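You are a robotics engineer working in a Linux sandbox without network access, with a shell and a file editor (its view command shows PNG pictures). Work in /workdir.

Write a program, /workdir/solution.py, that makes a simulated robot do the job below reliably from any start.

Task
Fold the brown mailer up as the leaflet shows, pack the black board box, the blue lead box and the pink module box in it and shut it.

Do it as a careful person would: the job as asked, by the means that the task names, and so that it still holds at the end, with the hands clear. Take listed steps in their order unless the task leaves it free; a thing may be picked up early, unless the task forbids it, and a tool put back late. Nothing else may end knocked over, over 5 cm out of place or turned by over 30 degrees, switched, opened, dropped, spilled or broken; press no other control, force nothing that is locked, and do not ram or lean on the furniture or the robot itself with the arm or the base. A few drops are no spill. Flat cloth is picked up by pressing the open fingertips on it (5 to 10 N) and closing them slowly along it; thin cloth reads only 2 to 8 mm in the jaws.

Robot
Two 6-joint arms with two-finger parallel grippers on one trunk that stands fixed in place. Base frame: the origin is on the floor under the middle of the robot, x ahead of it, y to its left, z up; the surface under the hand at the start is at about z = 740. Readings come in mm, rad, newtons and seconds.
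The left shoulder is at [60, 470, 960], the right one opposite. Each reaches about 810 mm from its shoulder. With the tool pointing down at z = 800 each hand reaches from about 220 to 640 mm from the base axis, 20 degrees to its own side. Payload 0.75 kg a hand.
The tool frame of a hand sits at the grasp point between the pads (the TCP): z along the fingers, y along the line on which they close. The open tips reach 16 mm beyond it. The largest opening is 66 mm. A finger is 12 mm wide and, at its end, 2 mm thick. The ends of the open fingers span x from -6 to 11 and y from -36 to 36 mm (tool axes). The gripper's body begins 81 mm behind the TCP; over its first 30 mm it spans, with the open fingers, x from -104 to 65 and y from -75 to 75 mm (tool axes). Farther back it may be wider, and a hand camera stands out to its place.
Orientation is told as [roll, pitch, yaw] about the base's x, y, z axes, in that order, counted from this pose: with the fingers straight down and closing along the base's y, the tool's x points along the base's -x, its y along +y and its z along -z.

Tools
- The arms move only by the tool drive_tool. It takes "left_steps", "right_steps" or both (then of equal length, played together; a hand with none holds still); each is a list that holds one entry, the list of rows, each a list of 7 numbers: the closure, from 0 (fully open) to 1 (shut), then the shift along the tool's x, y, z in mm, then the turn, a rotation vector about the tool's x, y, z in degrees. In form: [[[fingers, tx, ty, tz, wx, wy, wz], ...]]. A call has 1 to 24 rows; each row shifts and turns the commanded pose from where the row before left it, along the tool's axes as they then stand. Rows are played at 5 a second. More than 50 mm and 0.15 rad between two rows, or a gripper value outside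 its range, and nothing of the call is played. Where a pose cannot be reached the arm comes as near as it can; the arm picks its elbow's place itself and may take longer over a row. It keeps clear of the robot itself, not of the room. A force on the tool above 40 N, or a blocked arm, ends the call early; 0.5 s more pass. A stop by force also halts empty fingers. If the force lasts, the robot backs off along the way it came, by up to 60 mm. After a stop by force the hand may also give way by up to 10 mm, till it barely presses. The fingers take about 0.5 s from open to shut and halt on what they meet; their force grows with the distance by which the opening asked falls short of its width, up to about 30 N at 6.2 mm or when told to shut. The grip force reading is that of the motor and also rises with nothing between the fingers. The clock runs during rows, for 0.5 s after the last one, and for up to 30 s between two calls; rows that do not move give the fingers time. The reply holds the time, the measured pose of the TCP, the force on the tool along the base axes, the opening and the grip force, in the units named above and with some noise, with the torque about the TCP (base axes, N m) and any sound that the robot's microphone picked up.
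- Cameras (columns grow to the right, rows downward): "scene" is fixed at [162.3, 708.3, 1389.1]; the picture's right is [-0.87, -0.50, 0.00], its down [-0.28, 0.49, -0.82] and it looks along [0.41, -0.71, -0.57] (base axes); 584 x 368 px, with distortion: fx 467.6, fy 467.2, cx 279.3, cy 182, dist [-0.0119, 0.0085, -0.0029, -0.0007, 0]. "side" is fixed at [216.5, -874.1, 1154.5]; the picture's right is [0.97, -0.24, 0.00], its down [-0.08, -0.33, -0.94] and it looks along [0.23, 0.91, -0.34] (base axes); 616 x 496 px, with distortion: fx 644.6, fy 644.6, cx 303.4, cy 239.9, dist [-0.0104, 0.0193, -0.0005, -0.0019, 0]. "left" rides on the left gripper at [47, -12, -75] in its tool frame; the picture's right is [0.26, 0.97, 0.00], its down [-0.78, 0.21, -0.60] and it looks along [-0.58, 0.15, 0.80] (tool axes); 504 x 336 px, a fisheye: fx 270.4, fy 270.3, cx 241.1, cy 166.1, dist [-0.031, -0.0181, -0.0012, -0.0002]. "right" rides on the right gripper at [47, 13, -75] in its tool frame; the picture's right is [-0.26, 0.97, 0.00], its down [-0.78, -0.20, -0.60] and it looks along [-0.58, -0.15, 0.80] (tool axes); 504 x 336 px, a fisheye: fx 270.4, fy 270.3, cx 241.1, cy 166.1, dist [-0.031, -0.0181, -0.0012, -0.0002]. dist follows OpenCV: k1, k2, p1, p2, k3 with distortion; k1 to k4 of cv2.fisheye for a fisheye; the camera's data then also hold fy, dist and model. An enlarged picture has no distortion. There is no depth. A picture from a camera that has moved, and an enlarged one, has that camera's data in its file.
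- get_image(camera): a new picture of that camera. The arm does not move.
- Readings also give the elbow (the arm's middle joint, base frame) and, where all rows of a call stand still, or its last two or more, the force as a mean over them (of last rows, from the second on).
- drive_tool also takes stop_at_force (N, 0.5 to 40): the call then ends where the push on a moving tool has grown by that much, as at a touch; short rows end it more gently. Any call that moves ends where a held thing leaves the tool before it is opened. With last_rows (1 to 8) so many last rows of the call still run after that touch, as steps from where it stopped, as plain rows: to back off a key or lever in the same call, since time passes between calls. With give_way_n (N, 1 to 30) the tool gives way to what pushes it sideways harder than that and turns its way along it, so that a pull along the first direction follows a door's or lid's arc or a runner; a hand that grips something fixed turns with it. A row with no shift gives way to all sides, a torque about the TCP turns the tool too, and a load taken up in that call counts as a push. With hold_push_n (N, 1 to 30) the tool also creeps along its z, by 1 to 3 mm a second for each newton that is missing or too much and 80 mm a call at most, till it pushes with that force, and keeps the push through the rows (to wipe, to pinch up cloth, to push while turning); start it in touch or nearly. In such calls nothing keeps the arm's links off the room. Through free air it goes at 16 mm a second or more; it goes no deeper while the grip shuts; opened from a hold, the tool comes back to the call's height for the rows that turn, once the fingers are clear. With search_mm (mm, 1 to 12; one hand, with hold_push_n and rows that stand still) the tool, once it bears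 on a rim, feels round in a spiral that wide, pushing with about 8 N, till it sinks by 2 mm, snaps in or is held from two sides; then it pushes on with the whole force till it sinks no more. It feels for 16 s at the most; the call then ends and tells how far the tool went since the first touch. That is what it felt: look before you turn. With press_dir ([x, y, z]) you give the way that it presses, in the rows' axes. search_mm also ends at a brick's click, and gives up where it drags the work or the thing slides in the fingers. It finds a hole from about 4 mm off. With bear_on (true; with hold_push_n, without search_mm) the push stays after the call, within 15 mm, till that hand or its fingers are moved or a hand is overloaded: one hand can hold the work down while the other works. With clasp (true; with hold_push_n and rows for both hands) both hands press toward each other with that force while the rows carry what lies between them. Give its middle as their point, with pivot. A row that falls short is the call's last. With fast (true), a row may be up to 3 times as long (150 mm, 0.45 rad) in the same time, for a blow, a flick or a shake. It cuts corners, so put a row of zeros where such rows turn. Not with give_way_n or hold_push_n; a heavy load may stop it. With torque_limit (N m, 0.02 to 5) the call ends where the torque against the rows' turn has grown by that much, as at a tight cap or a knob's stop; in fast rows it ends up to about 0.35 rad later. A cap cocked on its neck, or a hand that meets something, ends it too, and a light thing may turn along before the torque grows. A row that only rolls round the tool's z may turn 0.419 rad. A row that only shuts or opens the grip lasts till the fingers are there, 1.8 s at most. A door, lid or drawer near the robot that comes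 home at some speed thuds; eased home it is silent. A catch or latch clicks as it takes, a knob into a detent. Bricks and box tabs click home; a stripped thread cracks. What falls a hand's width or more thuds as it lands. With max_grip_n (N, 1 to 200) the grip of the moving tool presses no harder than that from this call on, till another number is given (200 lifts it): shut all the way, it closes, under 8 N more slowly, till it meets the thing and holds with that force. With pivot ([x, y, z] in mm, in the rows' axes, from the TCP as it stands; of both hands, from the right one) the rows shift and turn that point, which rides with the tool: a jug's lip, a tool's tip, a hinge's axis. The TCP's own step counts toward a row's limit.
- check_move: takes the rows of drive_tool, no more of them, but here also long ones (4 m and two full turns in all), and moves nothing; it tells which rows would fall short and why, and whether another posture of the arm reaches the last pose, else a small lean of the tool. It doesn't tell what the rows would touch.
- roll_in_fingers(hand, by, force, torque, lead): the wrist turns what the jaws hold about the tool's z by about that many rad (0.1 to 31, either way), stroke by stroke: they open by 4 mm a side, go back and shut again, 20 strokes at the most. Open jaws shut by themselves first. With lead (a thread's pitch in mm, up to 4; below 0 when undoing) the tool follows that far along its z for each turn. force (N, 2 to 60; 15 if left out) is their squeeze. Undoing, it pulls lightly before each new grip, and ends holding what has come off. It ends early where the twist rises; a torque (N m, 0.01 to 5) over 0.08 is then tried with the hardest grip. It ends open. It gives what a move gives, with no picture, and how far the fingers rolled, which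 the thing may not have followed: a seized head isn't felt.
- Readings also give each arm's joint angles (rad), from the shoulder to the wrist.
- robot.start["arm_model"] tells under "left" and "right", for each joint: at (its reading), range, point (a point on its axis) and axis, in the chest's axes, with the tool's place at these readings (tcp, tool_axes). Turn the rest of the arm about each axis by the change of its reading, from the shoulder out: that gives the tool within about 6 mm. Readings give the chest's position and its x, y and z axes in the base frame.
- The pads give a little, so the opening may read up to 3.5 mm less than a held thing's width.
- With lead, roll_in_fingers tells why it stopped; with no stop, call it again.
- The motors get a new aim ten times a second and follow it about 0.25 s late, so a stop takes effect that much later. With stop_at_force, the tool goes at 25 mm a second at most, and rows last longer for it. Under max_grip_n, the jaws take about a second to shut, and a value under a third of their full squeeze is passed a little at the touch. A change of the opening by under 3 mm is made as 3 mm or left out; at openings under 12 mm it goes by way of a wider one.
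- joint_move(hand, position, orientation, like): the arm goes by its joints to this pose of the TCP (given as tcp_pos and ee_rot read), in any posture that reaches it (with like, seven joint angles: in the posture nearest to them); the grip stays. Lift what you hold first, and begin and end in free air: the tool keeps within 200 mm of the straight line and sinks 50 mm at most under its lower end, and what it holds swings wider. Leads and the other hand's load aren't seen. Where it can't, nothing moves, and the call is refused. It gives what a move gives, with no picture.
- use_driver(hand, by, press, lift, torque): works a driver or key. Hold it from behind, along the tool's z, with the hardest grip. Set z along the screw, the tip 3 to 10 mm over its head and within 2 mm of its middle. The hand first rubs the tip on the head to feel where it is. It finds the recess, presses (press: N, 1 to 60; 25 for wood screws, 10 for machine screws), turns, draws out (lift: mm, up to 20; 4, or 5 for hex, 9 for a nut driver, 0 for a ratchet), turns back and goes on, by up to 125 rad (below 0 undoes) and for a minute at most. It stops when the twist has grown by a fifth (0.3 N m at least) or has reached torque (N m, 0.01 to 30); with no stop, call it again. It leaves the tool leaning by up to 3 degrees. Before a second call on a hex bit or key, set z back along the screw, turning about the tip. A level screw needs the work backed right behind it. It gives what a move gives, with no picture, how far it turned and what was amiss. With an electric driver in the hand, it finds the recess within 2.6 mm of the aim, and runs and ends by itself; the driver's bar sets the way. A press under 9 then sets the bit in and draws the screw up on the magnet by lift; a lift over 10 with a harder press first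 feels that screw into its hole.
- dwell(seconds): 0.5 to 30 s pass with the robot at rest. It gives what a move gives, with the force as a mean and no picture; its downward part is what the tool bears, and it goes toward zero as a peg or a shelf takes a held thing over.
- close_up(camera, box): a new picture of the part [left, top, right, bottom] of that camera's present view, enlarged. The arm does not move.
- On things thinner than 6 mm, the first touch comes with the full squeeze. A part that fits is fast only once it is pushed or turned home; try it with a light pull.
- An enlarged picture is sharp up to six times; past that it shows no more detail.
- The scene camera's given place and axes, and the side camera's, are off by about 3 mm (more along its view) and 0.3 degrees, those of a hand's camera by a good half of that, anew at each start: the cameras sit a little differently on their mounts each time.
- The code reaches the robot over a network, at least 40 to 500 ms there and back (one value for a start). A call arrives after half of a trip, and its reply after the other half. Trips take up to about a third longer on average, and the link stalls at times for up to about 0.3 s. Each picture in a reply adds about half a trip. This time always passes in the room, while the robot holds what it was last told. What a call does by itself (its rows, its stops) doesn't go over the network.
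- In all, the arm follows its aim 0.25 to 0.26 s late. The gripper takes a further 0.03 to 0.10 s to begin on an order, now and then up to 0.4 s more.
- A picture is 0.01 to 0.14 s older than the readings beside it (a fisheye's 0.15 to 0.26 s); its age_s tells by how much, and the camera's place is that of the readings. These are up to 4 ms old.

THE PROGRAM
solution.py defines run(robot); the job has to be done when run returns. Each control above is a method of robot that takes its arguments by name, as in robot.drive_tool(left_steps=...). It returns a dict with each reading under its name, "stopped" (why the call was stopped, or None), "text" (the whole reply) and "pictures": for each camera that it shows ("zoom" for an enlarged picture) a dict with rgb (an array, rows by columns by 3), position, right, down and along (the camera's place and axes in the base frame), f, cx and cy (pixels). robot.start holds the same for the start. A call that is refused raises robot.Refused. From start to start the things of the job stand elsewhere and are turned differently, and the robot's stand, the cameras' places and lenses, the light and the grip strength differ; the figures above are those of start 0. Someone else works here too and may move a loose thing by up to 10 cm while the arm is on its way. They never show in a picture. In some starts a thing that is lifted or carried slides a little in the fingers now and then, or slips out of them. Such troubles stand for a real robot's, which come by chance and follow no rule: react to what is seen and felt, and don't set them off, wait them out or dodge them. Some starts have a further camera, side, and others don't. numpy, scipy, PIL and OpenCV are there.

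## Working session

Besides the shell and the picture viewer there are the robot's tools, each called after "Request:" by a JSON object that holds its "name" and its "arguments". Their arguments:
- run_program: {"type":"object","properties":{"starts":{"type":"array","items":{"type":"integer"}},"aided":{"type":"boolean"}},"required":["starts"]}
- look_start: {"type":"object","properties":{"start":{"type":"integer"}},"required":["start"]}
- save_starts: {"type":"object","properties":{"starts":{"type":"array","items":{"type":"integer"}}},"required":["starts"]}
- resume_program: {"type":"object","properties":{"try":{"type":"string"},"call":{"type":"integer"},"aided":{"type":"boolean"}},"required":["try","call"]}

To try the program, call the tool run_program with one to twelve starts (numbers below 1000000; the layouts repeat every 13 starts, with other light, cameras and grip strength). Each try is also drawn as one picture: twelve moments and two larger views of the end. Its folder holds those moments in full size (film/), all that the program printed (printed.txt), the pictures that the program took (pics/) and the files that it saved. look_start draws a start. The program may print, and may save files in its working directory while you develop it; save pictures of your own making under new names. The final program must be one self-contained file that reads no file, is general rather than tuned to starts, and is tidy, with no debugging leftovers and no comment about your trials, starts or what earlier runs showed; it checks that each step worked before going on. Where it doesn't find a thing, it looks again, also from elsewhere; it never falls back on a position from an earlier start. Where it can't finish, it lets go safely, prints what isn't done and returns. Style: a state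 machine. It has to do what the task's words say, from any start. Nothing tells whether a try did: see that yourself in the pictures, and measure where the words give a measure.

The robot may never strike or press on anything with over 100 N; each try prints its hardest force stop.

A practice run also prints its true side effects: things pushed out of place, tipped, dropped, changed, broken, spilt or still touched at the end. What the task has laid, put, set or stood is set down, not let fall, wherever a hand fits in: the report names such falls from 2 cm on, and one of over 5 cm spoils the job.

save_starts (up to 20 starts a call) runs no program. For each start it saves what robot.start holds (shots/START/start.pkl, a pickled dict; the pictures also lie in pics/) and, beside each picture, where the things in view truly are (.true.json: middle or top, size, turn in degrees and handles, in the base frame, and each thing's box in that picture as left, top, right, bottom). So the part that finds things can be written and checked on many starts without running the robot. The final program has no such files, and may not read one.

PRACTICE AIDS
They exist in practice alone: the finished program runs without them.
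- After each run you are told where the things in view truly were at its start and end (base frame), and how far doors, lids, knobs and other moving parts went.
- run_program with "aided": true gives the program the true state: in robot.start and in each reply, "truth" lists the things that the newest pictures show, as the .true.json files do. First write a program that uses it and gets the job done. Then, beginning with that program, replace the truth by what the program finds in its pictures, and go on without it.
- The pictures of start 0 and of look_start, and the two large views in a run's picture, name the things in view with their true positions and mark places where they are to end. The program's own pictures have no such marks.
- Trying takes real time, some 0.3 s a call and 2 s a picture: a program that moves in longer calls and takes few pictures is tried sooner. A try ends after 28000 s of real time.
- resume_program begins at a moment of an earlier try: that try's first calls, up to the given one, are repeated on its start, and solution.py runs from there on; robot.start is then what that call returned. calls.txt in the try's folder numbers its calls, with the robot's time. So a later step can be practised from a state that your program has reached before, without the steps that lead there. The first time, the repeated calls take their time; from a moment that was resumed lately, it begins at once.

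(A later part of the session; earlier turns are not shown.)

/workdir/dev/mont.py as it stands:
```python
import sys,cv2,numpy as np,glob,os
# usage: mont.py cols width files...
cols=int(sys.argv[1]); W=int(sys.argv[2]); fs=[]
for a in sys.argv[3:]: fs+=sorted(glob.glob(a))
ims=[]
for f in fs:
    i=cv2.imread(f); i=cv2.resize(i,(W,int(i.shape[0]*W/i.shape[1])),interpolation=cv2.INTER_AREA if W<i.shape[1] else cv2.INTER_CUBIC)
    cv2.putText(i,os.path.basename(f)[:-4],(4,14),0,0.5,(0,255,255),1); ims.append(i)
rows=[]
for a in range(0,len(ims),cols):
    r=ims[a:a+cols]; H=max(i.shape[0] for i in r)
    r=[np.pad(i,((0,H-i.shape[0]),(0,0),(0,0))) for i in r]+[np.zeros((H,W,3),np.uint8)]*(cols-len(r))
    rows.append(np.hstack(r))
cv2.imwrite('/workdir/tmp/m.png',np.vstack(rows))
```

```bash
cd /workdir && cat parts/50_walls.py parts/60_pack.py
```

```text
    # ------------------------------------------------------------ front and back wall

    def by_wing(self, back, wing, tipped=0.0, reach=116, **more):
        """The right hand's goal while it holds its wing, with the back wall at this angle and
        the floor tipped up about the front crease."""
        goal = self.on("right", "wing", (182, reach, CARD / 2),
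                       {"back": back, "lid": 0, "wing": wing}, (0, 90, 0, 180), ride=True, **more)
        rot = turn(self.mailer.axes[:, 1], -tipped)
        crease = self.mailer.to_base([-WALL_U, 0, CARD / 2])
        goal.point, goal.axes = crease + rot @ (goal.point - crease), rot @ goal.axes
        return goal

    def raise_wing(self):
        """Bend up the right wing, which serves as a handle for the walls."""
        self.hold("left", 172, 35, (0, 35, 6))
        level = self.meet_edge("right", 178, 141, 4.5)

        def edge(a, push):
            return self.on("right", "wing", (178, 141, level * cosd(a)), {"wing": a},
                           (0, 8), (0, -push, 0), finger=JAW)

        self.move({"right": [edge(a, 4) for a in [*LIFT_STEPS, *range(40, 81, 4)]]})
        self.wait(6)
        self.mailer.angles["right wing"] = 38
        self.move({"right": [*(edge(a, 0) for a in range(72, 30, -8)),
                             self.at("right", 170, 175, 70, (0, 20))],
                   **self.brace("right", (0, 0, 0))})
        self.let_go("left")

    def take_wing(self):
        self.move({"right": [self.at("right", 150, 180, 110, (0, 35, 0, 90), grip=0.68),
                             self.by_wing(0, 40, reach=152)]}, settle=True)
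        self.move({"right": [self.by_wing(0, 40, pace=8), Goal(grip=1.0, rows=4)]})

    def start_front_crease(self):
        """Pin the front wall and tip up the rest, so that the wall's edge stays off the table."""
        def tipping(angles):
            return {"right": [self.by_wing(0, 40 - 0.4 * a, tipped=a) for a in angles]}

        self.move(tipping(range(4, 53, 4)))
        self.wait(8)
        self.move(tipping(range(48, 19, -4)))
        self.let_go("left")
        self.move(tipping(range(16, -1, -4)))
        self.mailer.angles["front"] = 22

    def fold_back_wall(self):
        self.hold("left", 0, 185, (0, 28, 0))
        self.move({"right": [self.by_wing(b, np.interp(b, [0, 100, 160], [40, 0, -35]))
                             for b in range(4, 149, 4)]})

        def ridge(b, off=0, **more):
            return self.on("left", "lid", (LID_U + 7, 30, -off), {"back": b, "lid": 6},
                           (0, 20, -8), **more)

        self.let_go("left", height=90)
        self.move({"left": [ridge(138, shift=50 * UP), ridge(138, 8)]}, settle=True)
        self.move({"left": [ridge(b, push=(0, 0, (b - 136) * 0.6)) for b in range(138, 155, 2)],
                   "right": [self.by_wing(b, -35) for b in range(148, 161, 2)]})
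        self.wait(SETTING_TIME); say(self,'left','ridge'); see(self,'ridge',size=400)
        self.move({"left": [ridge(140, push=(0, 0, 0), rows=4), ridge(140, shift=50 * UP)],
                   "right": [self.by_wing(146, -30, rows=4)]})
        self.hold("left", 0, 185, (0, 28, 0))
        self.move({"right": [*(self.by_wing(b, np.interp(b, [90, 160], [8, -35]))
                               for b in range(140, 89, -5)),
                             Goal(grip=0.3, rows=3), self.by_wing(90, 0, reach=180)]})
        self.mailer.angles.update({"back": 90, "lid": 0, "right wing": -5})
        self.move({"right": [self.at("right", 60, 240, 170, (0, 50, 0, 90)),
                             self.at("right", -40, 220, 150, (0, 10))]})
        self.let_go("left")

    def fold_front_wall(self):
        def edge(a, effort=1.0, off=0, **more):
            grip, slope = np.interp(a, [90, 116], [0, 0.4]), max(0, 68 - a)
            pose = (66, np.interp(a, [60, 150], [20, 24]), -10)
            push = (np.interp(a, [20, 100, 150], [3.5, 3, 1.5]), 0,
                    np.interp(a, [20, 60, 160], [2, 2.5, 4]))
            point = (-LID_U + 11 * cosd(slope) - off, -25, -11 * sind(slope))
            return self.on("right", "front", point, {"front": a}, pose, effort * np.array(push),
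                           finger=JAW * (1 - grip), grip=grip, **more)

        start = self.mailer.angles["front"]
        self.hold("left", 27, 120, (0, 36, 9), back=17)
        self.move({"right": [edge(start, 0, 14, shift=60 * UP), edge(start, 0, 14)]}, settle=True)
        self.move({"right": [edge(start, rows=6)], **self.brace("right", (3, 0, 0), 6)})
        say(self,'left'); see(self,'met',save=False)
        self.move({"right": [edge(a) for a in np.arange(start + 3, 70, 4)]})
        say(self,'left'); see(self,'70',save=False)
        self.move({"right": [edge(a) for a in np.arange(72, 121, 4)]})
        angle = 120
        for effort in (7, 11, 15, 18, 21, 24, 26):
            slant = min(angle + 25, 176)
            push = effort * np.array([sind(slant) / 2, 0, cosd(slant) / 1.35])
            goal = edge(angle + 4, rows=4)
            goal.force = self.mailer.axes @ push
            self.move({"right": [goal], **self.brace("right", push * [1, 0, 0], 4, HOLD - 2)})
            u, _, z = self.place_of("right", 0.6 * JAW)
            angle = np.clip(np.degrees(np.arctan2(z - 3, -u - WALL_U)), 120, 150)
            say(self,'right',f'{effort} {angle:.0f}',JAW*.6); say(self,'left'); see(self,'top',save=False)
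            if angle >= 150:
                break
        self.wait(SETTING_TIME); say(self,'right','top',JAW*.6); see(self,'top',size=300)
        self.mailer.angles["front"] = 90
        self.move({"right": [*(edge(a, 0) for a in range(150, 69, -10)),
                             self.at("right", -90, -20, 85, (66, 10), finger=JAW),
                             self.at("right", -70, 210, 130, (0, 10))],
                   **self.brace("right", (0, 0, 0))})
        self.move({"left": [Goal(force=np.zeros(3), rows=2), self.at("left", 20, 125, 25, pace=6),
                            self.at("left", 0, 200, 60), self.at("left", -60, 210, 130, (0, 20))]})

    # ------------------------------------------------------------ ears and side walls

    def fold_ear(self, hand, wall):
        """Sweep an ear round with the shut fingertips, low down so that the wall stays."""
        name, ahead = wall + " ear", wall == "back"
        start = self.mailer.angles[sided(hand, name)]

        def face(a, reach=43, off=0, **more):
            point = ((WALL_U + 15) * (1 if ahead else -1), EAR_V + reach,
                     np.interp(a, [0, 60, 100], [-9, -6, -3]) - off)
            pitches = [0, 10, 12, 16] if ahead else [4, 4, -6, -15]
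            pose = (0, np.interp(a, [70, 140], [50, 50 if ahead else 40]),
                    np.interp(a, [0, 40, 140, 170], pitches), -70)
            goal = self.on(hand, name, point, {name: a}, pose, **more)
            goal.point[2] = TABLE + np.interp(a, [0, 90, 140], [20, 20, 13])
            return goal

        before = face(start, 95, 13, shift=30 * UP) if ahead else face(start, 43, 13, shift=70 * UP)
        self.move({hand: [before, face(start, 43, 13)]}, settle=True)
        self.move({hand: [face(a, push=(0, 0, np.interp(a - start, [0, 18, 170], [0.3, 1.1, 1.4])))
                          for a in np.linspace(start, 146, 27)]})
        self.wait(SETTING_TIME)
        self.mailer.angles[sided(hand, name)] = 88
        self.move({hand: [*(face(a, push=(0, 0, 0)) for a in range(140, 69, -10)),
                          self.at(hand, 10 if ahead else -10, 195, 60)]})

    def fold_ears(self, hand):
        self.reach_in(OTHER[hand], -2, 15, (0, 21, 9, 190), down=LIGHT_HOLD + 2)
        self.move({hand: [self.at(hand, -60, 190, 110, (0, 30, 0, -30), grip=1.0)]})
        self.fold_ear(hand, "front")
        self.fold_ear(hand, "back")
        self.move({hand: [self.at(hand, -60, 210, 130, (0, 20))]})
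        self.reach_out(OTHER[hand])

    def on_flap(self, hand, outer, bow, reach, off, pose=None, push=None, u=0, **more):
        """A goal outside a side flap's inner panel; bow is the fold of its two upper creases."""
        return self.on(hand, "inner", (u, INNER_V + reach, -off),
                       {"outer": outer, "rim": bow / 2, "inner": bow / 2}, pose, push, **more)

    def start_flap(self, hand):
        """Lift a side flap by its edge till that edge stays off the table."""
        level = self.meet_edge(hand, 0, EDGE_V, 4)

        def edge(a, push):
            return self.on_flap(hand, 0, a, EDGE_V - INNER_V, -level * cosd(a), (0, 8),
                                push * np.array([0, -cosd(min(a, 15)), sind(min(a, 15))]), finger=JAW)

        self.move({hand: [edge(a, 4) for a in LIFT_STEPS]})
        self.wait(10)
        self.move({hand: [*(edge(a, 0) for a in range(34, 15, -6)),
                          self.at(hand, 0, 245, 40, finger=JAW)],
                   **self.brace(hand, (0, 0, 0))})

    def raise_side_wall(self, hand):
        """Get one open finger under the flap's edge and carry the wall up against the ears."""
        angles = self.mailer.angles
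        outer, bow = angles[hand + " outer"], angles[hand + " rim"] + angles[hand + " inner"]

        def under(outer, bow, push=0.0, off=0, **more):
            slope = max(0, 55 - outer - bow)
            goal = self.on_flap(hand, outer, bow, 57 - 14 * cosd(slope) + off, 14 * sind(slope),
                                (0, np.interp(outer, [30, 80], [38, 46]), 4), (0, 0, push),
                                finger=JAW, grip=0.0, **more)
            goal.point[2] = max(goal.point[2], TABLE + 4)
            return goal

        self.move({hand: [under(outer, bow, off=22)]}, settle=True)
        self.move({hand: [under(outer, bow, 0.8, pace=5)], **self.brace(hand, (0, -0.8, 0))})
        self.move({hand: [under(a, bow + min(a - outer, 18), 1.2)
                          for a in np.arange(outer + 2, 91, 3)]})
        self.move({hand: [under(91, b, 2) for b in np.linspace(bow + 22, 75, 8)]})
        self.wait(SETTING_TIME)
        see(self,'over',at=(0,SIGN[hand]*100,60),size=400,cam='scene')
        self.move({hand: [*(under(a, a - 20) for a in range(85, 34, -10)),
                          self.at(hand, -20, 220, 140, (0, 20))],
                   **self.brace(hand, (0, 0, 0))})

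    def roll_side_wall(self, hand):
        """Press the inner panel over with one finger, then pinch it against the outer wall."""
        angles = self.mailer.angles
        outer, bow = angles[hand + " outer"], angles[hand + " rim"] + angles[hand + " inner"]
        u = -10

        def face(outer, bow, push=0.0, off=0, **more):
            return self.on_flap(hand, outer, bow, 42, 2 + off,
                                (0, np.interp(bow, [60, 110], [22, 12]), 9, 190), (0, 0, push),
                                u, finger=JAW, grip=0.0, **more)

        def astride(z, grip, lean, **more):
            return self.at(hand, u, WALL_V + 2.5, z, (0, lean, 9, 184), finger=-max(JAW * (1 - grip), 6),
                           grip=grip, **more)

        self.move({hand: [self.at(hand, -50, 220, 140, (0, 15, 10, 190), grip=0.0),
                          face(outer, bow, off=18)]}, settle=True)
        self.move({hand: [*(face(a, bow + 0.3 * (a - outer), 1) for a in np.linspace(outer, 91, 12)),
                          *(face(91, b, 2) for b in np.linspace(bow + 18, 100, 10))]})
        self.move({hand: [astride(z, grip, lean, push=(0, 0, -2), rows=2) for z, grip, lean in
                          ((42, 0.1, 11), (36, 0.2, 9), (28, 0.22, 7), (22, 0.25, 5), (18, 0.3, 3))]})
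        self.wait(SETTING_TIME)
        see(self,'down',save=False,cam='scene')
        self.body.clicks = 0
        for attempt in range(3):
            self.move({hand: [astride(23, grip, 0, push=(0, 0, 0)) for grip in np.linspace(0.36, 1, 10)]},
                      max_grip_n=200)
            say(self,hand,'pinch')
            self.move({hand: [Goal(rows=3), astride(10, 1, 0, push=(0, 0, -11), rows=12), Goal(rows=3)]},
                      max_grip_n=8)
            say(self,hand,'slid'); see(self,'slid',save=False,cam='scene')
            self.move({hand: [Goal(force=np.zeros(3), rows=2), Goal(grip=0.6, rows=3),
                              astride(23, 0.6, 0, pace=8)]}, max_grip_n=200)
            if self.body.clicks >= 2:
                break
        self.move({hand: [Goal(shift=60 * UP, pace=15), self.at(hand, -60, 210, 130, (0, 15, 10, 190))]})

    def seat_side_wall(self, hand):
        """Press on the rim with the flank of the fingers, so that the tabs go right home."""
        def over(z, **more):
            return self.at(hand, -5, 86, z, (0, 50, 4, -70), grip=1.0, **more)

        self.move({hand: [self.at(hand, -40, 190, 120, (0, 30, 0, -30)), over(84)]}, settle=True)
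        self.move({hand: [over(66, pace=5), over(61, push=(0, 0, -9), rows=5), Goal(rows=3)]})
        say(self,hand,'seat')
        self.move({hand: [over(66, push=(0, 0, 0), rows=3), over(88, pace=10),
                          self.at(hand, -60, 210, 130, (0, 20))]})

    # ------------------------------------------------------------ packing

    def over_box(self, hand):
        return self.at(hand, -50, 230, 130)

    def grasp_of(self, hand, item):
        """The best way for a hand to take an item across its width: (margin, pitch, heading)."""
        arm, options = self.arms[hand], []
        for heading in (item.heading, item.heading + 180):
            for pitch in (8, 14, 20):
                axes = turn(UP, heading) @ attitude(hand, 0, 0, pitch, 180)
                options.append((arm.spare_reach(item.centre + 60 * UP, axes) - pitch / 2, pitch, heading))
        return max(options)

    def pick(self, hand, item):
        _, pitch, heading = self.grasp_of(hand, item)
        axes = turn(UP, heading) @ attitude(hand, 0, 0, pitch, 180)
        point = item.centre + turn(UP, heading) @ [-GRIP_OFFSET, 0, 0]
        point[2] = TABLE + item.grip_height
        self.move({hand: [Goal(point + 100 * UP, axes, grip=0.0),
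                          Goal(point + (item.size[2] + 5) * UP)]}, settle=True)
        self.move({hand: [Goal(point, pace=8)]}, settle=True)
        self.move({hand: [Goal(grip=1.0, rows=7)]}, max_grip_n=18)
        say(self,hand,'picked')
        self.move({hand: [Goal(shift=20 * UP, pace=8), Goal(shift=85 * UP)]}, carrying=True)
        return pitch

    def put(self, hand, item, pitch, v):
        def at(z, **more):
            return self.at(hand, MIDDLE_U - GRIP_OFFSET, SIGN[hand] * v, z + item.grip_height,
                           (0, 0, pitch, 180), **more)

        via = self.over_box(hand)
        via.axes = at(0).axes
        self.move({hand: [via, at(80), at(30, pace=15)]}, settle=True, carrying=True)
        self.move({hand: [at(CARD + 3, pace=8)]}, settle=True, carrying=True)
        self.move({hand: [at(CARD - 1, pace=2), Goal(rows=1)]})
        say(self,hand,'put'); see(self,'put',at=(0,0,30),size=300,cam='scene')
        self.move({hand: [Goal(grip=1 - (self.body.gap(hand) + 8) / 66, rows=4),
                          at(30, pace=8), at(85)]}, max_grip_n=200)

    def spread(self, hand):
        """Open the fingers between the two outer boxes, to make room for the third."""
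        def at(z, **more):
            return self.at(hand, MIDDLE_U - 2, SIGN[hand] * 1.5, z, (0, 0, 12, 180), **more)

        self.move({hand: [at(85, grip=1.0), at(32)]}, settle=True)
        self.move({hand: [at(8, pace=8)]}, settle=True)
        self.move({hand: [at(8, grip=grip) for grip in np.linspace(0.9, 0.39, 10)]
                   + [Goal(rows=2), Goal(grip=0.7, rows=2), at(85, pace=20)]})

    # ------------------------------------------------------------ lid

    def hold_contents(self, hand):
        """Pin the mailer through the box in its middle."""
        pose = (0, 20, 22, 195)
        self.move({hand: [self.at(hand, -60, 210, 130, (0, 15, 10, 190), grip=1.0),
                          self.at(hand, -30, 20, 110, pose), self.at(hand, -8, 5, 52)]}, settle=True)
        self.move({hand: [self.at(hand, -8, 5, 38, pace=6), Goal(force=-LIGHT_HOLD * UP, rows=2)]})

    def leave_contents(self, hand):
        self.move({hand: [Goal(force=np.zeros(3), rows=2), Goal(shift=10 * UP, pace=5),
                          self.at(hand, -35, 20, 95), self.at(hand, -70, 210, 130, (0, 15, 10, 190)),
                          self.at(hand, -60, 220, 140, (0, 20))]})

    def fold_wing(self, hand):
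        """Sweep a wing round with the shut fingertips, coming from the side."""
        start = self.mailer.angles[hand + " wing"]

        def face(a, reach=39, off=0, push=0.0, **more):
            point = (LID_U + 55, WING_V + reach, np.interp(a, [0, 70, 110], [-7, -3, -3]) - off)
            goal = self.on(hand, "wing", point, {"wing": a}, None, (0, 0, push), grip=1.0, **more)
            goal.axes = self.mailer.axes @ attitude(hand, np.interp(a, [0, 150], [-12, 12]), 76, 0, -72)
            return goal

        self.move({hand: [face(start, 100, 16), face(start, 39, 16)]}, settle=True)
        self.move({hand: [face(a, push=np.interp(a - start, [0, 18], [0.3, 1.3]))
                          for a in np.linspace(start, 152, 28)]})
        self.wait(SETTING_TIME); see(self,'wing',size=400,at=(0,0,100),cam='scene')
        self.mailer.angles[hand + " wing"] = 90
        self.move({hand: [*(face(a) for a in range(140, 79, -10)), face(80, off=70)]})

    def by_tuck(self, lid, tuck, depth=12, down=0.0, **more):
        """The right hand's goal while it holds the side of the tuck flap."""
        goal = self.on("right", "tuck", (TUCK_U + 22, 88.5 - depth, CARD / 2),
                       {"lid": lid, "tuck": tuck}, (8, 90, 0, 180), ride=True, **more)
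        goal.force = -down * UP
        return goal

    def tuck_in(self):
        lid = self.mailer.angles["lid"]
        self.move({"right": [self.by_tuck(lid, 0, -35, grip=0.55)]}, settle=True)
        self.move({"right": [self.by_tuck(lid, 0, pace=10)]}, settle=True)
        self.move({"right": [Goal(grip=1.0, rows=4), self.by_tuck(lid, 0, down=3, rows=2)]})
        say(self,'right','tuck'); see(self,'gripped',size=400,at=(0,0,100))
        self.move({"right": [self.by_tuck(lid + t / 10, t, down=3) for t in range(4, 101, 4)]})
        say(self,'right','tuck'); see(self,'bent',size=400,at=(0,0,100))
        self.move({"right": [self.by_tuck(a, np.interp(a, [15, 50], [100, 118]), down=3)
                             for a in np.arange(lid + 13, 56, 3)]})
        say(self,'right','tuck'); see(self,'55',size=400,at=(0,0,100))
        self.move({"right": [self.by_tuck(a, 118, down=2) for a in np.arange(56, 69, 2)]})
        say(self,'right','tuck'); see(self,'68',size=400,at=(0,0,100))
```

```bash
cd /workdir && cat dev/harness.py dev/mk.py dev/last.sh && cat tmp/e.py && cat dev/dry.py
```

```text
# ======== development harness
import pickle, base64, zlib, copy
DRY=False
np.set_printoptions(precision=1, suppress=True, linewidth=170)
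class Tap:
    def __init__(s, robot, n=0): s._r=robot; s.n=n; s.start=robot.start; s.Refused=robot.Refused; s.truth={}; s.film=0
    def __getattr__(s, k):
        def f(**kw):
            r=getattr(s._r,k)(**kw); s.n+=1
            if r.get('truth'): s.truth={t['name']:t for t in r['truth']}
            if k=='drive_tool':
                extra=[l for l in r['text'].split('\n') if l and not l.startswith(('left_','right_','chest','time','left joints','right joints'))]
                if extra: print('   !',s.n,[e[:150] for e in extra])
            return r
        return f
def short(n): return ''.join(w[0] for w in n.split()).upper()
TN={'brown mailer '+k:v for k,v in {'front wall':'front','back wall':'back','lid':'lid','tuck flap':'tuck'}.items()}
for _s in HANDS:
    for k,v in {'front ear':'front ear','back ear':'back ear','outer wall':'outer','wall top':'rim','inner wall':'inner','lid wing':'wing','wing':'wing'}.items(): TN[f'brown mailer {_s} {k}']=f'{_s} {v}'
CEN={'back':(85.3,0),'lid':(169.5,0),'tuck':(249,0),'front':(-85.3,0)}
for _s,_g in SIGN.items(): CEN.update({f'{_s} {k}':(u,_g*v) for k,(u,v) in {'back ear':(84.5,124.5),'front ear':(-84.5,124.5),'wing':(168,115),'outer':(0,132.3),'rim':(0,164.7),'inner':(0,196.3)}.items()})
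def infer(A,T,m):
    C={TN.get(n,n):np.array(t['centre']) for n,t in T.items() if 'now' in t}
    def chain(n): return [] if n=='floor' else [n]+chain(PANELS[n][0])
    miss=sorted({k for n in C if n in CEN for k in chain(n)}-set(A))
    if not miss: return
    def res(x):
        f=Mailer(*m['centre'][:2],m['yaw']+90,{**dict.fromkeys(CREASES,0),**{k:v for k,v in A.items() if k in CEN},**dict(zip(miss,x))},m['centre'][2]-1.5).frames()
        return np.concatenate([f[n][0]@[*CEN[n],1.5]+f[n][1]-c for n,c in C.items() if n in CEN]+[x*.003])
    A.update(zip(miss,least_squares(res,np.full(len(miss),50.)).x))
def see(j, tag='', at=(0,0,50), size=520, cam='side', save=True, use=False):
    tap=j.body.robot
    if cam in HANDS: p=tap.get_image(camera=cam)['pictures'][cam]
    else:
        c=j.cams[cam]; d=j.mailer.to_base(at)-c['position']; z=d@c['along']
        u=c['cx']+c['f']*(d@c['right'])/z; v=c['cy']+c['f']*(d@c['down'])/z; w=c['f']*size/z/2; H,W=c['shape']; h=w*H/W
        p=tap.close_up(camera=cam,box=[int(b) for b in [max(0,u-w),max(0,v-h),min(W,u+w),min(H,v+h)]])['pictures']['zoom']
    if save: cv2.imwrite(f's{tap.film:02d}.png',p['rgb'][:,:,::-1]); tap.film+=1
    T=tap.truth; m=T.get('brown mailer')
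    A={TN.get(n,n):t['now'] for n,t in T.items() if 'now' in t}
    if m: infer(A,T,m)
    print('T',tap.film-1 if save else '',tag,(*m['centre'],m['yaw']+90,m['tilt']) if m else None,' '.join(f"{n if ' ' not in n else short(n)}={a:.0f}" for n,a in sorted(A.items()) if abs(a)>2.5))
    if use and m:
        j.mailer=Mailer(*m['centre'][:2],m['yaw']+90,j.mailer.angles)
        j.mailer.angles.update({k:v for k,v in A.items() if k in j.mailer.angles})
    return A
def say(j, hand, tag='', finger=0.):
    a=j.arms[hand]; p,R=a.pose(); M=j.mailer.axes
    print('  ',tag,hand[0],j.mailer.to_local(p+R[:,1]*finger*SIGN[hand]),'lag',a.lag()@M,'F',np.array(j.body.reply[hand+'_ft_force'])@M,'gap',j.body.gap(hand))
def plain(o):
    if isinstance(o,(Body,Eyes,Arm,Kinematics,Mailer,Job)): return ('@',type(o).__name__,{k:plain(v) for k,v in vars(o).items() if k not in('robot','move') and not(k=='arms' and not isinstance(o,Body))})
    if isinstance(o,dict): return {k:plain(v) for k,v in o.items() if k not in('pictures','rgb','colours','truth')}
    return o
def revive(o):
    if isinstance(o,tuple) and len(o)==3 and isinstance(o[0],str) and o[0]=='@':
        c=globals()[o[1]]; x=c.__new__(c); vars(x).update(revive(o[2])); return x
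    if isinstance(o,dict): return {k:revive(v) for k,v in o.items()}
    return o
def mark(j, tag):
    n=j.body.robot.n; pickle.dump((n,plain(j)),open(f'mark_{tag}.pk','wb')); print('MARK',tag,n)
def begin(robot):
    if RESUME:
        n,st=pickle.loads(zlib.decompress(base64.b64decode(RESUME))); old=revive(st); tap=Tap(robot,n)
        j=Job.__new__(Job); vars(j).update(vars(old))
        j.body.robot=j.eyes.robot=tap; j.arms=j.eyes.arms=j.body.arms; j.move=j.body.move; j.body.clicks=0
        return j
    j=Job(Tap(robot)); j.cams={k:dict({a:b for a,b in v.items() if a!='rgb'},shape=v['rgb'].shape[:2]) for k,v in robot.start['pictures'].items()}
    return j
def truth(j,cam):
    tap=j.body.robot
    if DRY: return dict(j.mailer.angles),j.mailer
    tap.get_image(camera=cam); T=tap.truth; m=T.get('brown mailer')
    A={TN.get(n,n):t['now'] for n,t in T.items() if 'now' in t}
    return A,(Mailer(*m['centre'][:2],m['yaw']+90,{**j.mailer.angles,**{k:v for k,v in A.items() if k in PANELS}}) if m else j.mailer)
def titem(j,name,cam='scene'):
    if DRY: return Item(name,*{'black':(491,-435,21),'blue':(567,263,-77),'pink':(446,-354,144)}[name])
    for c in (cam,'side'):
        j.body.robot.get_image(camera=c)
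        for n,t in j.body.robot.truth.items():
            if n.startswith(name): return Item(name,*t['centre'][:2],t['yaw'])
def items(j,cam='scene'):
    if DRY: return
    see(j,cam=cam,save=False,use=True)
    print('  items',*[f"{n.split()[0]} {j.mailer.to_local(t['centre'])} {wrap(t['yaw']-j.mailer.heading,180):.0f} t{t['tilt']}" for n,t in j.body.robot.truth.items() if 'mailer' not in n])
#!/usr/bin/env python3
# mk.py [run mark] < experiment
import sys,glob,base64,zlib,pickle
src=''.join(open(f).read() for f in sorted(glob.glob('/workdir/parts/*.py')))+open('/workdir/dev/harness.py').read()
res=''
if len(sys.argv)>2:
    f=glob.glob(f'/workdir/runs/{sys.argv[1]}*/mark_{sys.argv[2]}.pk')[0]; raw=open(f,'rb').read()
    res=base64.b64encode(zlib.compress(raw)).decode(); print(f.split('/')[-2],'call',pickle.loads(raw)[0])
exp=sys.stdin.read(); open('/workdir/tmp/exp.py','w').write(exp)
out=src+f'RESUME={res!r}\n'+exp; compile(out,'s','exec'); open('/workdir/solution.py','w').write(out)
#!/bin/bash
R=$(ls -d /workdir/runs/* | tail -1); echo $R
python3 /workdir/dev/mont.py ${1:-4} ${2:-420} "$R/${3:-s??}.png"
def run(robot):
    j=begin(robot); L,R='left','right'; U=lambda t='',c='side':see(j,t,use=True,save=False,cam=c)
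    for name,h,v in (('black',R,-40),('blue',L,42),('pink',R,1.5)):
        it=titem(j,name); j.put(h,it,j.pick(h,it),v)
        if name=='blue': j.spread(h)
        j.move({h:[j.over_box(h)]}); items(j)
    mark(j,'r')
    j.hold_contents(L); j.fold_wing(R); j.leave_contents(L); U()
    j.move({R:[j.at(R,-60,230,150,(0,20))]})
    j.hold_contents(R); j.fold_wing(L); j.leave_contents(R); U(); mark(j,'s')
    j.tuck_in(); mark(j,'t')
# dry run of solution.py (a resume experiment): reach and clearance
import sys,numpy as np,pickle,traceback
sys.path.insert(0,'/workdir/dev'); import clr
G={'__name__':'sol'}; exec(open('/workdir/solution.py').read(),G)
class Fake:
    Refused=KeyError; start=pickle.load(open('/workdir/shots/5/start.pkl','rb'))
    def dwell(s,**kw): return {}
    def drive_tool(s,**kw):
        r={'stopped':None,'text':''}
        for h,a in J[0].arms.items():
            q=np.zeros(7); q[[0,1,3,4,5,6]]=a.aim; r[h+'_joint angles']=q; r[h+'_finger_gap']=max(2.5,66*(1-a.grip)); r[h+'_ft_force']=np.zeros(3)
        return r
J=[]; ob=G['begin']
def begin(r): J.append(ob(r)); return J[0]
G['begin']=begin; G['see']=lambda j,*a,**k:dict(j.mailer.angles,fake=1); G['say']=lambda *a,**k:None; G['mark']=lambda *a:None; G['DRY']=True
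oon=G['Job'].on
def on(s,hand,panel,point,angles,*a,**k):
    g=oon(s,hand,panel,point,angles,*a,**k); g.angles={G['sided'](hand,n):v for n,v in angles.items()}; return g
G['Job'].on=on
om=G['Body'].move; sh=G['short']
def move(s,ways,**kw):
    plans={}; states={}
    for h,goals in ways.items():
        a=s.arms[h]; keep=(a.aim,a.grip,a.force); plans[h]=[]; states[h]=[]
        try:
            for g in goals:
                p=a.plan([g]); plans[h]+=p; states[h]+=[getattr(g,'angles',None)]*len(p); a.aim,a.grip,a.force=p[-1]
        finally: a.aim,a.grip,a.force=keep
    n=max(map(len,plans.values())); low=gap=q5=plate=lim=1e9; jump=0; hit={}; ang={}
    for i in range(n):
        C={}
        for h in ways:
            st=states[h][min(i,len(states[h])-1)]; ang={**ang,**st} if st else {k:v for k,v in ang.items() if len(ways)>1}
        m=J[0].mailer.supposing(ang)
        for h,a in s.arms.items():
            q,g=(plans[h][min(i,len(plans[h])-1)][:2] if h in plans else (a.aim,a.grip)); p,R=a.pose(q)
            B=p+clr.BODY@R.T; F=clr.fingers(g); Fw=p+F@R.T; C[h]=np.vstack([B[::7],Fw[::5]])
            if h in plans or ang:
                for k,(d,_,near) in clr.panel_dist(G,m,B).items():
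                    if d<6: hit.setdefault(h[0]+'BODY-'+(sh(k) if ' ' in k else k),[]).append((i,d))
                for k,(d,_,near) in clr.panel_dist(G,m,Fw).items():
                    if len(near) and (h in plans or -F[near,2].min()>8): hit.setdefault(h[0]+'-'+(sh(k) if ' ' in k else k),[]).append((i,-F[near,2].min()))
            if h in plans:
                low=min(low,B[:,2].min()-740); q5=min(q5,abs(np.degrees(q[4]))); pr=plans[h][min(i,len(plans[h]))-1][0] if i else a.aim; jump=max(jump,np.degrees(np.abs(q-pr).max()))
                plate=min(plate,np.maximum(B[:,0]-180,B[:,2]-833).min()); lim=min(lim,np.degrees(np.minimum(q-a.kin.limits[:,0],a.kin.limits[:,1]-q).min()))
        gap=min(gap,np.linalg.norm(C['left'][:,None]-C['right'],axis=2).min())
    msg=[f'{k} {v:.0f}' for k,v,t in(('low',low,low<15),('hands',gap,gap<35),('q5',q5,q5<15),('jump',jump,jump>14),('plate',plate,plate<15),('lim',lim,lim<8)) if t]
    msg+=[f"{k}[{v[0][0]}-{v[-1][0]}/{n} {(min if 'BODY' in k else max)(x[1] for x in v):.0f}]" for k,v in hit.items() if 'BODY' in k or max(x[1] for x in v)>(5 if '-a' not in sys.argv else -1)]
    if msg or '-v' in sys.argv:
        fr=[f for f in traceback.extract_stack() if f.filename=='<string>' and f.name not in('move','play')]
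        print('>'.join(f'{f.name}:{f.lineno-L0 if f.lineno>L0 else f.lineno}' for f in fr[-2:]),*msg,*([{h[0]:np.degrees(p[-1][0]).round() for h,p in plans.items()}] if '-v' in sys.argv else []))
    om(s,ways,**kw)
L0=open('/workdir/solution.py').read().split('\nRESUME=')[0].count('\n')+2
G['Body'].move=move
try: G['run'](Fake()); print('dry ok')
except Exception as e:
    print('DRY FAIL',repr(e),[(f.name,f.lineno-L0 if f.lineno>L0 else f.lineno) for f in traceback.extract_tb(e.__traceback__) if f.filename=='<string>'])
```

```bash
cd /workdir && cat parts/20_vision.py; ls runs/047_start5 | head -50
```

```text
# ---------------------------------------------------------------- pictures

def project(cam, points):
    """Pixels of base-frame points; points that the lens cannot see land far outside."""
    d = np.asarray(points, float) - cam["position"]
    x, y, z = d @ cam["right"], d @ cam["down"], d @ cam["along"]
    k = cam.get("dist")
    if cam.get("model") == "fisheye":
        r = np.hypot(x, y) + 1e-9
        t = np.minimum(np.arctan2(r, z), 1.5)
        scale = t * (1 + k[0] * t**2 + k[1] * t**4 + k[2] * t**6 + k[3] * t**8) / r
        scale = np.where(t > 1.2, scale * (1 + 10 * (t - 1.2)), scale)
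        a, b = x * scale, y * scale
    else:
        z = np.maximum(z, 1.0)
        a, b = np.clip(x / z, -3, 3), np.clip(y / z, -3, 3)
        if k is not None:
            r2 = np.minimum(a * a + b * b, 1.5)
            radial = 1 + k[0] * r2 + k[1] * r2**2 + k[4] * r2**3
            a, b = (a * radial + 2 * k[2] * a * b + k[3] * (r2 + 2 * a * a),
                    b * radial + k[2] * (r2 + 2 * b * b) + 2 * k[3] * a * b)
    return np.stack([cam["cx"] + cam["f"] * a, cam["cy"] + cam.get("fy", cam["f"]) * b], -1)


def moved_camera(cam, rot, shift):
    """The camera after the rigid motion p -> rot p + shift."""
    moved = {key: rot @ cam[key] for key in ("right", "down", "along")}
    return dict(cam, position=rot @ cam["position"] + shift, **moved)


def nudged_camera(cam, nudge):
    """The camera shifted (mm) and turned (degrees) in its own axes."""
    axes = np.column_stack([cam["right"], cam["down"], cam["along"]])
    rot = from_rotvec(axes @ np.radians(nudge[3:]))
    return moved_camera(cam, rot, cam["position"] + axes @ nudge[:3] - rot @ cam["position"])


def sample(image, pixels):
    pixels = pixels.astype(np.float32)
    return cv2.remap(image, pixels[..., 0], pixels[..., 1], cv2.INTER_LINEAR,
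                     borderValue=(np.nan,) * 4)


def table_grid(step, xs=(150, 780), ys=(-600, 460), z=TABLE):
    x, y = np.meshgrid(np.arange(*xs, step), np.arange(*ys, step), indexing="ij")
    return np.stack([x, y, np.full(x.shape, z)], -1).astype(float)


def table_colour(cam):
    """The colour that the bare table top has in a picture, or None if it shows too little."""
    seen = sample(cam["rgb"].astype(np.float32),
                  project(cam, table_grid(10, (250, 620), (-480, 380)))).reshape(-1, 3)
    seen = seen[np.isfinite(seen).all(1)]
    if len(seen) < 60:
        return None
    return np.median(seen[seen[:, 2] >= np.percentile(seen[:, 2], 80)], 0) + 1


def balanced(cam, white):
    return cv2.GaussianBlur(cam["rgb"].astype(np.float32), (0, 0), 0.6) / np.float32(white)


def brownness(colours):
    return (colours[..., 0] - colours[..., 2]) / (colours.sum(-1) + 0.06)


def is_card(colours):
    total = colours.sum(-1) + 0.06
    green = (2 * colours[..., 1] - colours[..., 0] - colours[..., 2]) / total
    return (brownness(colours) > 0.075) & (np.abs(green) < 0.075) & (total > 0.35)


def is_table(colours):
    return (np.abs(brownness(colours)) < 0.04) & (colours.mean(-1) > 0.55)


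def find_blank(views):
    """Match the flat blank's shape with a top view of the table; gives it and a score to 1."""
    step, half = 5.0, 62
    grid = table_grid(step)
    votes, count = np.zeros(grid.shape[:2]), np.zeros(grid.shape[:2])
    for cam in views:
        colours = sample(cam["colours"], project(cam, grid))
        card, table = is_card(colours), is_table(colours)
        votes += card * 1.0 - table
        count += card | table
    votes = cv2.copyMakeBorder((votes / np.maximum(count, 1)).astype(np.float32),
                               half, half, half, half, cv2.BORDER_CONSTANT, value=0)
    best = (-1.0, None)
    for heading in range(-180, 180, 3):
        shape = np.zeros((2 * half + 1,) * 2, np.uint8)
        for outline in OUTLINES.values():
            cells = (outline @ turn(UP, heading).T)[:, 1::-1] / step + half
            cv2.fillPoly(shape, [np.round(cells * 8).astype(np.int32)], 1, shift=3)
        pattern = 2.0 * shape - cv2.dilate(shape, np.ones((11, 11), np.uint8))
        match = cv2.matchTemplate(votes, pattern.astype(np.float32), cv2.TM_CCORR)
        match /= np.abs(pattern).sum()
        i, j = np.unravel_index(match.argmax(), match.shape)
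        if match[i, j] > best[0]:
            best = (float(match[i, j]), Mailer(grid[i, j, 0], grid[i, j, 1], float(heading)))
    return best[1], best[0]


def silhouette(cam, mailer, names=PANELS):
    mask = np.zeros(cam["rgb"].shape[:2], np.uint8)
    frames = mailer.frames()
    for name in names:
        rot, shift = frames[name]
        for face in (-CARD / 2, 0, CARD / 2):
            pixels = project(cam, (OUTLINES[name] + face * UP) @ rot.T + shift)
            cv2.fillPoly(mask, [np.round(pixels * 8).astype(np.int32)], 1, shift=3)
    return mask


class Contour:
    """Points of the mailer's outline in one picture, with the pixels where they are found."""

    def __init__(self, cam, mailer, reach_mm):
        frames, mask = mailer.frames(), silhouette(cam, mailer).astype(np.float32)
        names, points, pixels, normals = [], [], [], []
        for name, (rot, shift) in frames.items():
            flat, outward = BORDERS[name]
            place = flat @ rot.T + shift
            here = project(cam, place)
            along = unit(project(cam, place + np.cross(UP, outward) @ rot.T) - here)
            normal = along[:, ::-1] * [1, -1]
            normal *= np.sign(((project(cam, place + outward @ rot.T) - here) * normal)
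                              .sum(1))[:, None]
            face = np.sign(((project(cam, place + rot[:, 2]) - here) * normal).sum(1))
            flat = flat + CARD / 2 * face[:, None] * UP
            here = project(cam, flat @ rot.T + shift)
            beyond = here[:, None] + normal[:, None] * np.array([2.5, 5.0])[:, None]
            keep = sample(mask, beyond).sum(1) < 0.2
            names += [name] * int(keep.sum())
            points.append(flat[keep])
            pixels.append(here[keep])
            normals.append(normal[keep])
        self.names, self.points = np.array(names, str), np.vstack(points)
        self.found, self.normals = np.vstack(pixels), np.vstack(normals)
        self.scale = np.ones(len(names))
        if names:
            self.search(cam, mailer, reach_mm)

    def search(self, cam, mailer, reach_mm):
        """Look along each normal for the step from card to something light and not brown."""
        self.scale = np.linalg.norm(self.places(mailer.frames()) - cam["position"], axis=1) / cam["f"]
        reach = np.clip(reach_mm / self.scale, 2.5, 45)
        gap = int(np.clip(2 * CARD / np.median(self.scale), 5, 16))
        offsets = np.arange(-np.ceil(reach.max()) - gap, np.ceil(reach.max()) + gap + 0.1, 0.5)
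        colours = sample(cam["colours"],
                         self.found[:, None] + self.normals[:, None] * offsets[:, None])
        brown, light = brownness(colours), colours[..., 2]
        mid = np.arange(2 * gap, len(offsets) - 2 * gap)
        inside = np.minimum(brown[:, mid - 2 * gap], brown[:, mid - gap - 2])
        outside = np.maximum(brown[:, mid + 4], brown[:, mid + gap + 2])
        valid = ((inside - outside > 0.05) & (outside < 0.06) & (outside > -0.06)
                 & (np.minimum(light[:, mid + 4], light[:, mid + gap + 2]) > 0.4)
                 & (np.abs(offsets[mid]) <= reach[:, None]))
        rise = np.nan_to_num(light[:, mid + 1] - light[:, mid - 1])
        score = np.where(valid, rise * (1 - 0.3 * np.abs(offsets[mid]) / reach[:, None]), 0)
        best = np.clip(score.argmax(1), 1, len(mid) - 2)
        rows = np.arange(len(best))
        a, b, c = (rise[rows, best + k] for k in (-1, 0, 1))
        fine = np.clip((c - a) / (2 * np.maximum(2 * b - a - c, 1e-6)), -1, 1)
        self.found = self.found + self.normals * (offsets[mid][best] + fine / 2)[:, None]
        keep = score[rows, best] > 0.03
        for field in ("names", "points", "found", "normals", "scale"):
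            setattr(self, field, getattr(self, field)[keep])

    def places(self, frames):
        places = np.empty_like(self.points)
        for name in set(self.names):
            rot, shift = frames[name]
            chosen = self.names == name
            places[chosen] = self.points[chosen] @ rot.T + shift
        return places

    def misses(self, cam, frames):
        """How far the model's points lie from the found edges, in mm."""
        off = project(cam, self.places(frames)) - self.found
        return (off * self.normals).sum(1) * self.scale


def fit_contours(model, spreads, reaches, start=None):
    """Fit parameters x, of known spreads about zero, where model(x) gives (cameras, mailer).

    Gives x, its standard errors and the number of outline points that agree with it."""
    spreads = np.asarray(spreads, float)
    x = np.zeros(len(spreads)) if start is None else np.array(start, float)
    prior = np.diag(spreads**-2)
    for reach in reaches:
        cams, mailer = model(x)
        contours = [Contour(cam, mailer, reach) for cam in cams]

        def misses(y):
            cams, mailer = model(y)
            frames = mailer.frames()
            return np.concatenate([c.misses(cam, frames) for c, cam in zip(contours, cams)])

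        miss = misses(x)
        jac = np.stack([(misses(x + 0.05 * e) - miss) / 0.05 for e in np.eye(len(x))], 1)
        soft = max(0.7, reach / 4)
        move = np.zeros(len(x))
        for _ in range(8):
            weight = 0.25 / (soft**2 + (miss + jac @ move)**2)
            normal = jac.T @ (jac * weight[:, None]) + prior
            move = -np.linalg.solve(normal, jac.T @ (weight * miss) + prior @ x)
        x = x + move
    agree = int((np.abs(miss + jac @ move) < 1.5).sum())
    return x, np.sqrt(np.diag(np.linalg.inv(normal))), agree

calls.txt
film
film.png
mark_r.pk
mark_s.pk
mark_t.pk
pics
printed.txt
s00.png
s01.png
s02.png
s03.png
s04.png
s05.png
s06.png
s07.png
s08.png
solution.py
```

```bash
cd /workdir && cat runs/047_start5/printed.txt | tail -25; dev/last.sh 2 760 's0[5-8]'
```

```text
   picked l [172.5 284.4   5.1] lag [-2.3 -2.6  0.1] F [ 0.8 -0.3 -0.5] gap 44.6
   put l [-0.6 42.1  8.6] lag [1.4 0.1 1.6] F [-2.9  5.5  6.4] gap 44.6
T 1 put (401.0, -24.0, 741.0, 2.0, 0) back=89 front=89 LBE=90 LFE=90 LI=87 LO=90 LR=93 lid=3 RFE=90 RI=87 RO=88 RR=92
T   (402.0, -23.0, 741.0, 2.0, 0) back=91 front=89 LBE=90 LFE=90 LI=87 LO=90 LR=93 RFE=90 RI=87 RO=90 RR=92
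  items black [  5.2 -51.2  12. ] 2 t0 blue [ 2.8 51.9 13. ] -2 t0 pink [  32.4 -332.3   17. ] -38 t0
   picked r [  25.3 -328.2   17.9] lag [-2.4  0.5 -0.1] F [-0.9  0.1  1.2] gap 41.3
   put r [-1.3  0.1 20.7] lag [ 0.7 -1.4  0.7] F [-1.2 -2.6  2.6] gap 41.3
T 2 put (402.0, -23.0, 741.0, 2.0, 0) back=89 front=89 LFE=90 LI=87 LO=90 LR=93 lid=3 RFE=90 RI=87 RO=90 RR=92
T   (402.0, -23.0, 741.0, 2.0, 0) back=91 front=89 LFE=90 LI=87 LO=90 LR=93 RBE=90 RFE=90 RI=87 RO=90 RR=92
  items black [  5.1 -53.2  12. ] 3 t0 blue [ 3.9 53.9 13. ] -2 t0 pink [ 6.1  1.8 20. ] 0 t0
MARK r 371
T 3 wing (402.0, -23.0, 741.0, 2.0, 0) back=89 front=90 LFE=90 LI=87 LO=90 LR=93 RBE=90 RI=87 RO=90 RR=92 RW=151
T   (402.0, -23.0, 741.0, 2.0, 0) back=90 front=91 LFE=90 LI=87 LO=90 LR=93 RBE=90 RFE=90 RI=87 RO=90 RR=92 RW=90
T 4 wing (402.0, -24.0, 741.0, 2.0, 0) back=89 front=90 LBE=90 LI=87 LO=89 LR=93 LW=150 RFE=90 RI=87 RO=90 RR=92
T   (404.0, -23.0, 741.0, 2.0, 0) back=88 front=89 LBE=90 LFE=90 LI=87 LO=90 LR=93 LW=90 RFE=90 RO=90 RR=92 RW=90
MARK s 406
   tuck r [ 54.  -76.1 192.8] lag [-3.8  0.4  1.3] F [ 1.9 -0.2  2.3] gap 1.9
T 5 gripped (404.0, -23.0, 741.0, 2.0, 0) back=89 front=89 LBE=90 LFE=90 LI=87 LO=90 LR=93 LW=90 lid=3 RBE=90 RO=90 RR=92 RW=90
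   tuck r [ 13.6 -75.8 155.3] lag [-4.5  0.7 -4.9] F [2.3 1.6 0.5] gap 1.9
T 6 bent (420.0, -22.0, 741.0, 5.0, 0) back=91 front=89 LBE=90 LO=90 LR=93 LW=90 lid=22 RFE=90 RI=87 RO=90 RR=92 RW=90 tuck=86
   tuck r [-37.2 -76.4  98.9] lag [-4.7  0.1 -6.4] F [0.8 0.1 0.1] gap 1.9
T 7 55 (521.0, -18.0, 797.0, 3.0, 77) back=147 LBE=90 LI=87 LO=90 LR=92 LW=90 lid=17 RI=87 RO=90 RR=92 RW=90 tuck=75
   tuck r [-42.  -77.3  77.3] lag [-1.  -0.8 -4.2] F [ 0.2 -0.   0.1] gap 1.9
T 8 68 (515.0, -20.0, 797.0, 2.0, 81) back=149 LBE=90 LI=87 LO=90 LR=92 LW=90 lid=20 RI=87 RO=90 RR=92 RW=90 tuck=81
MARK t 420
/workdir/runs/047_start5
```

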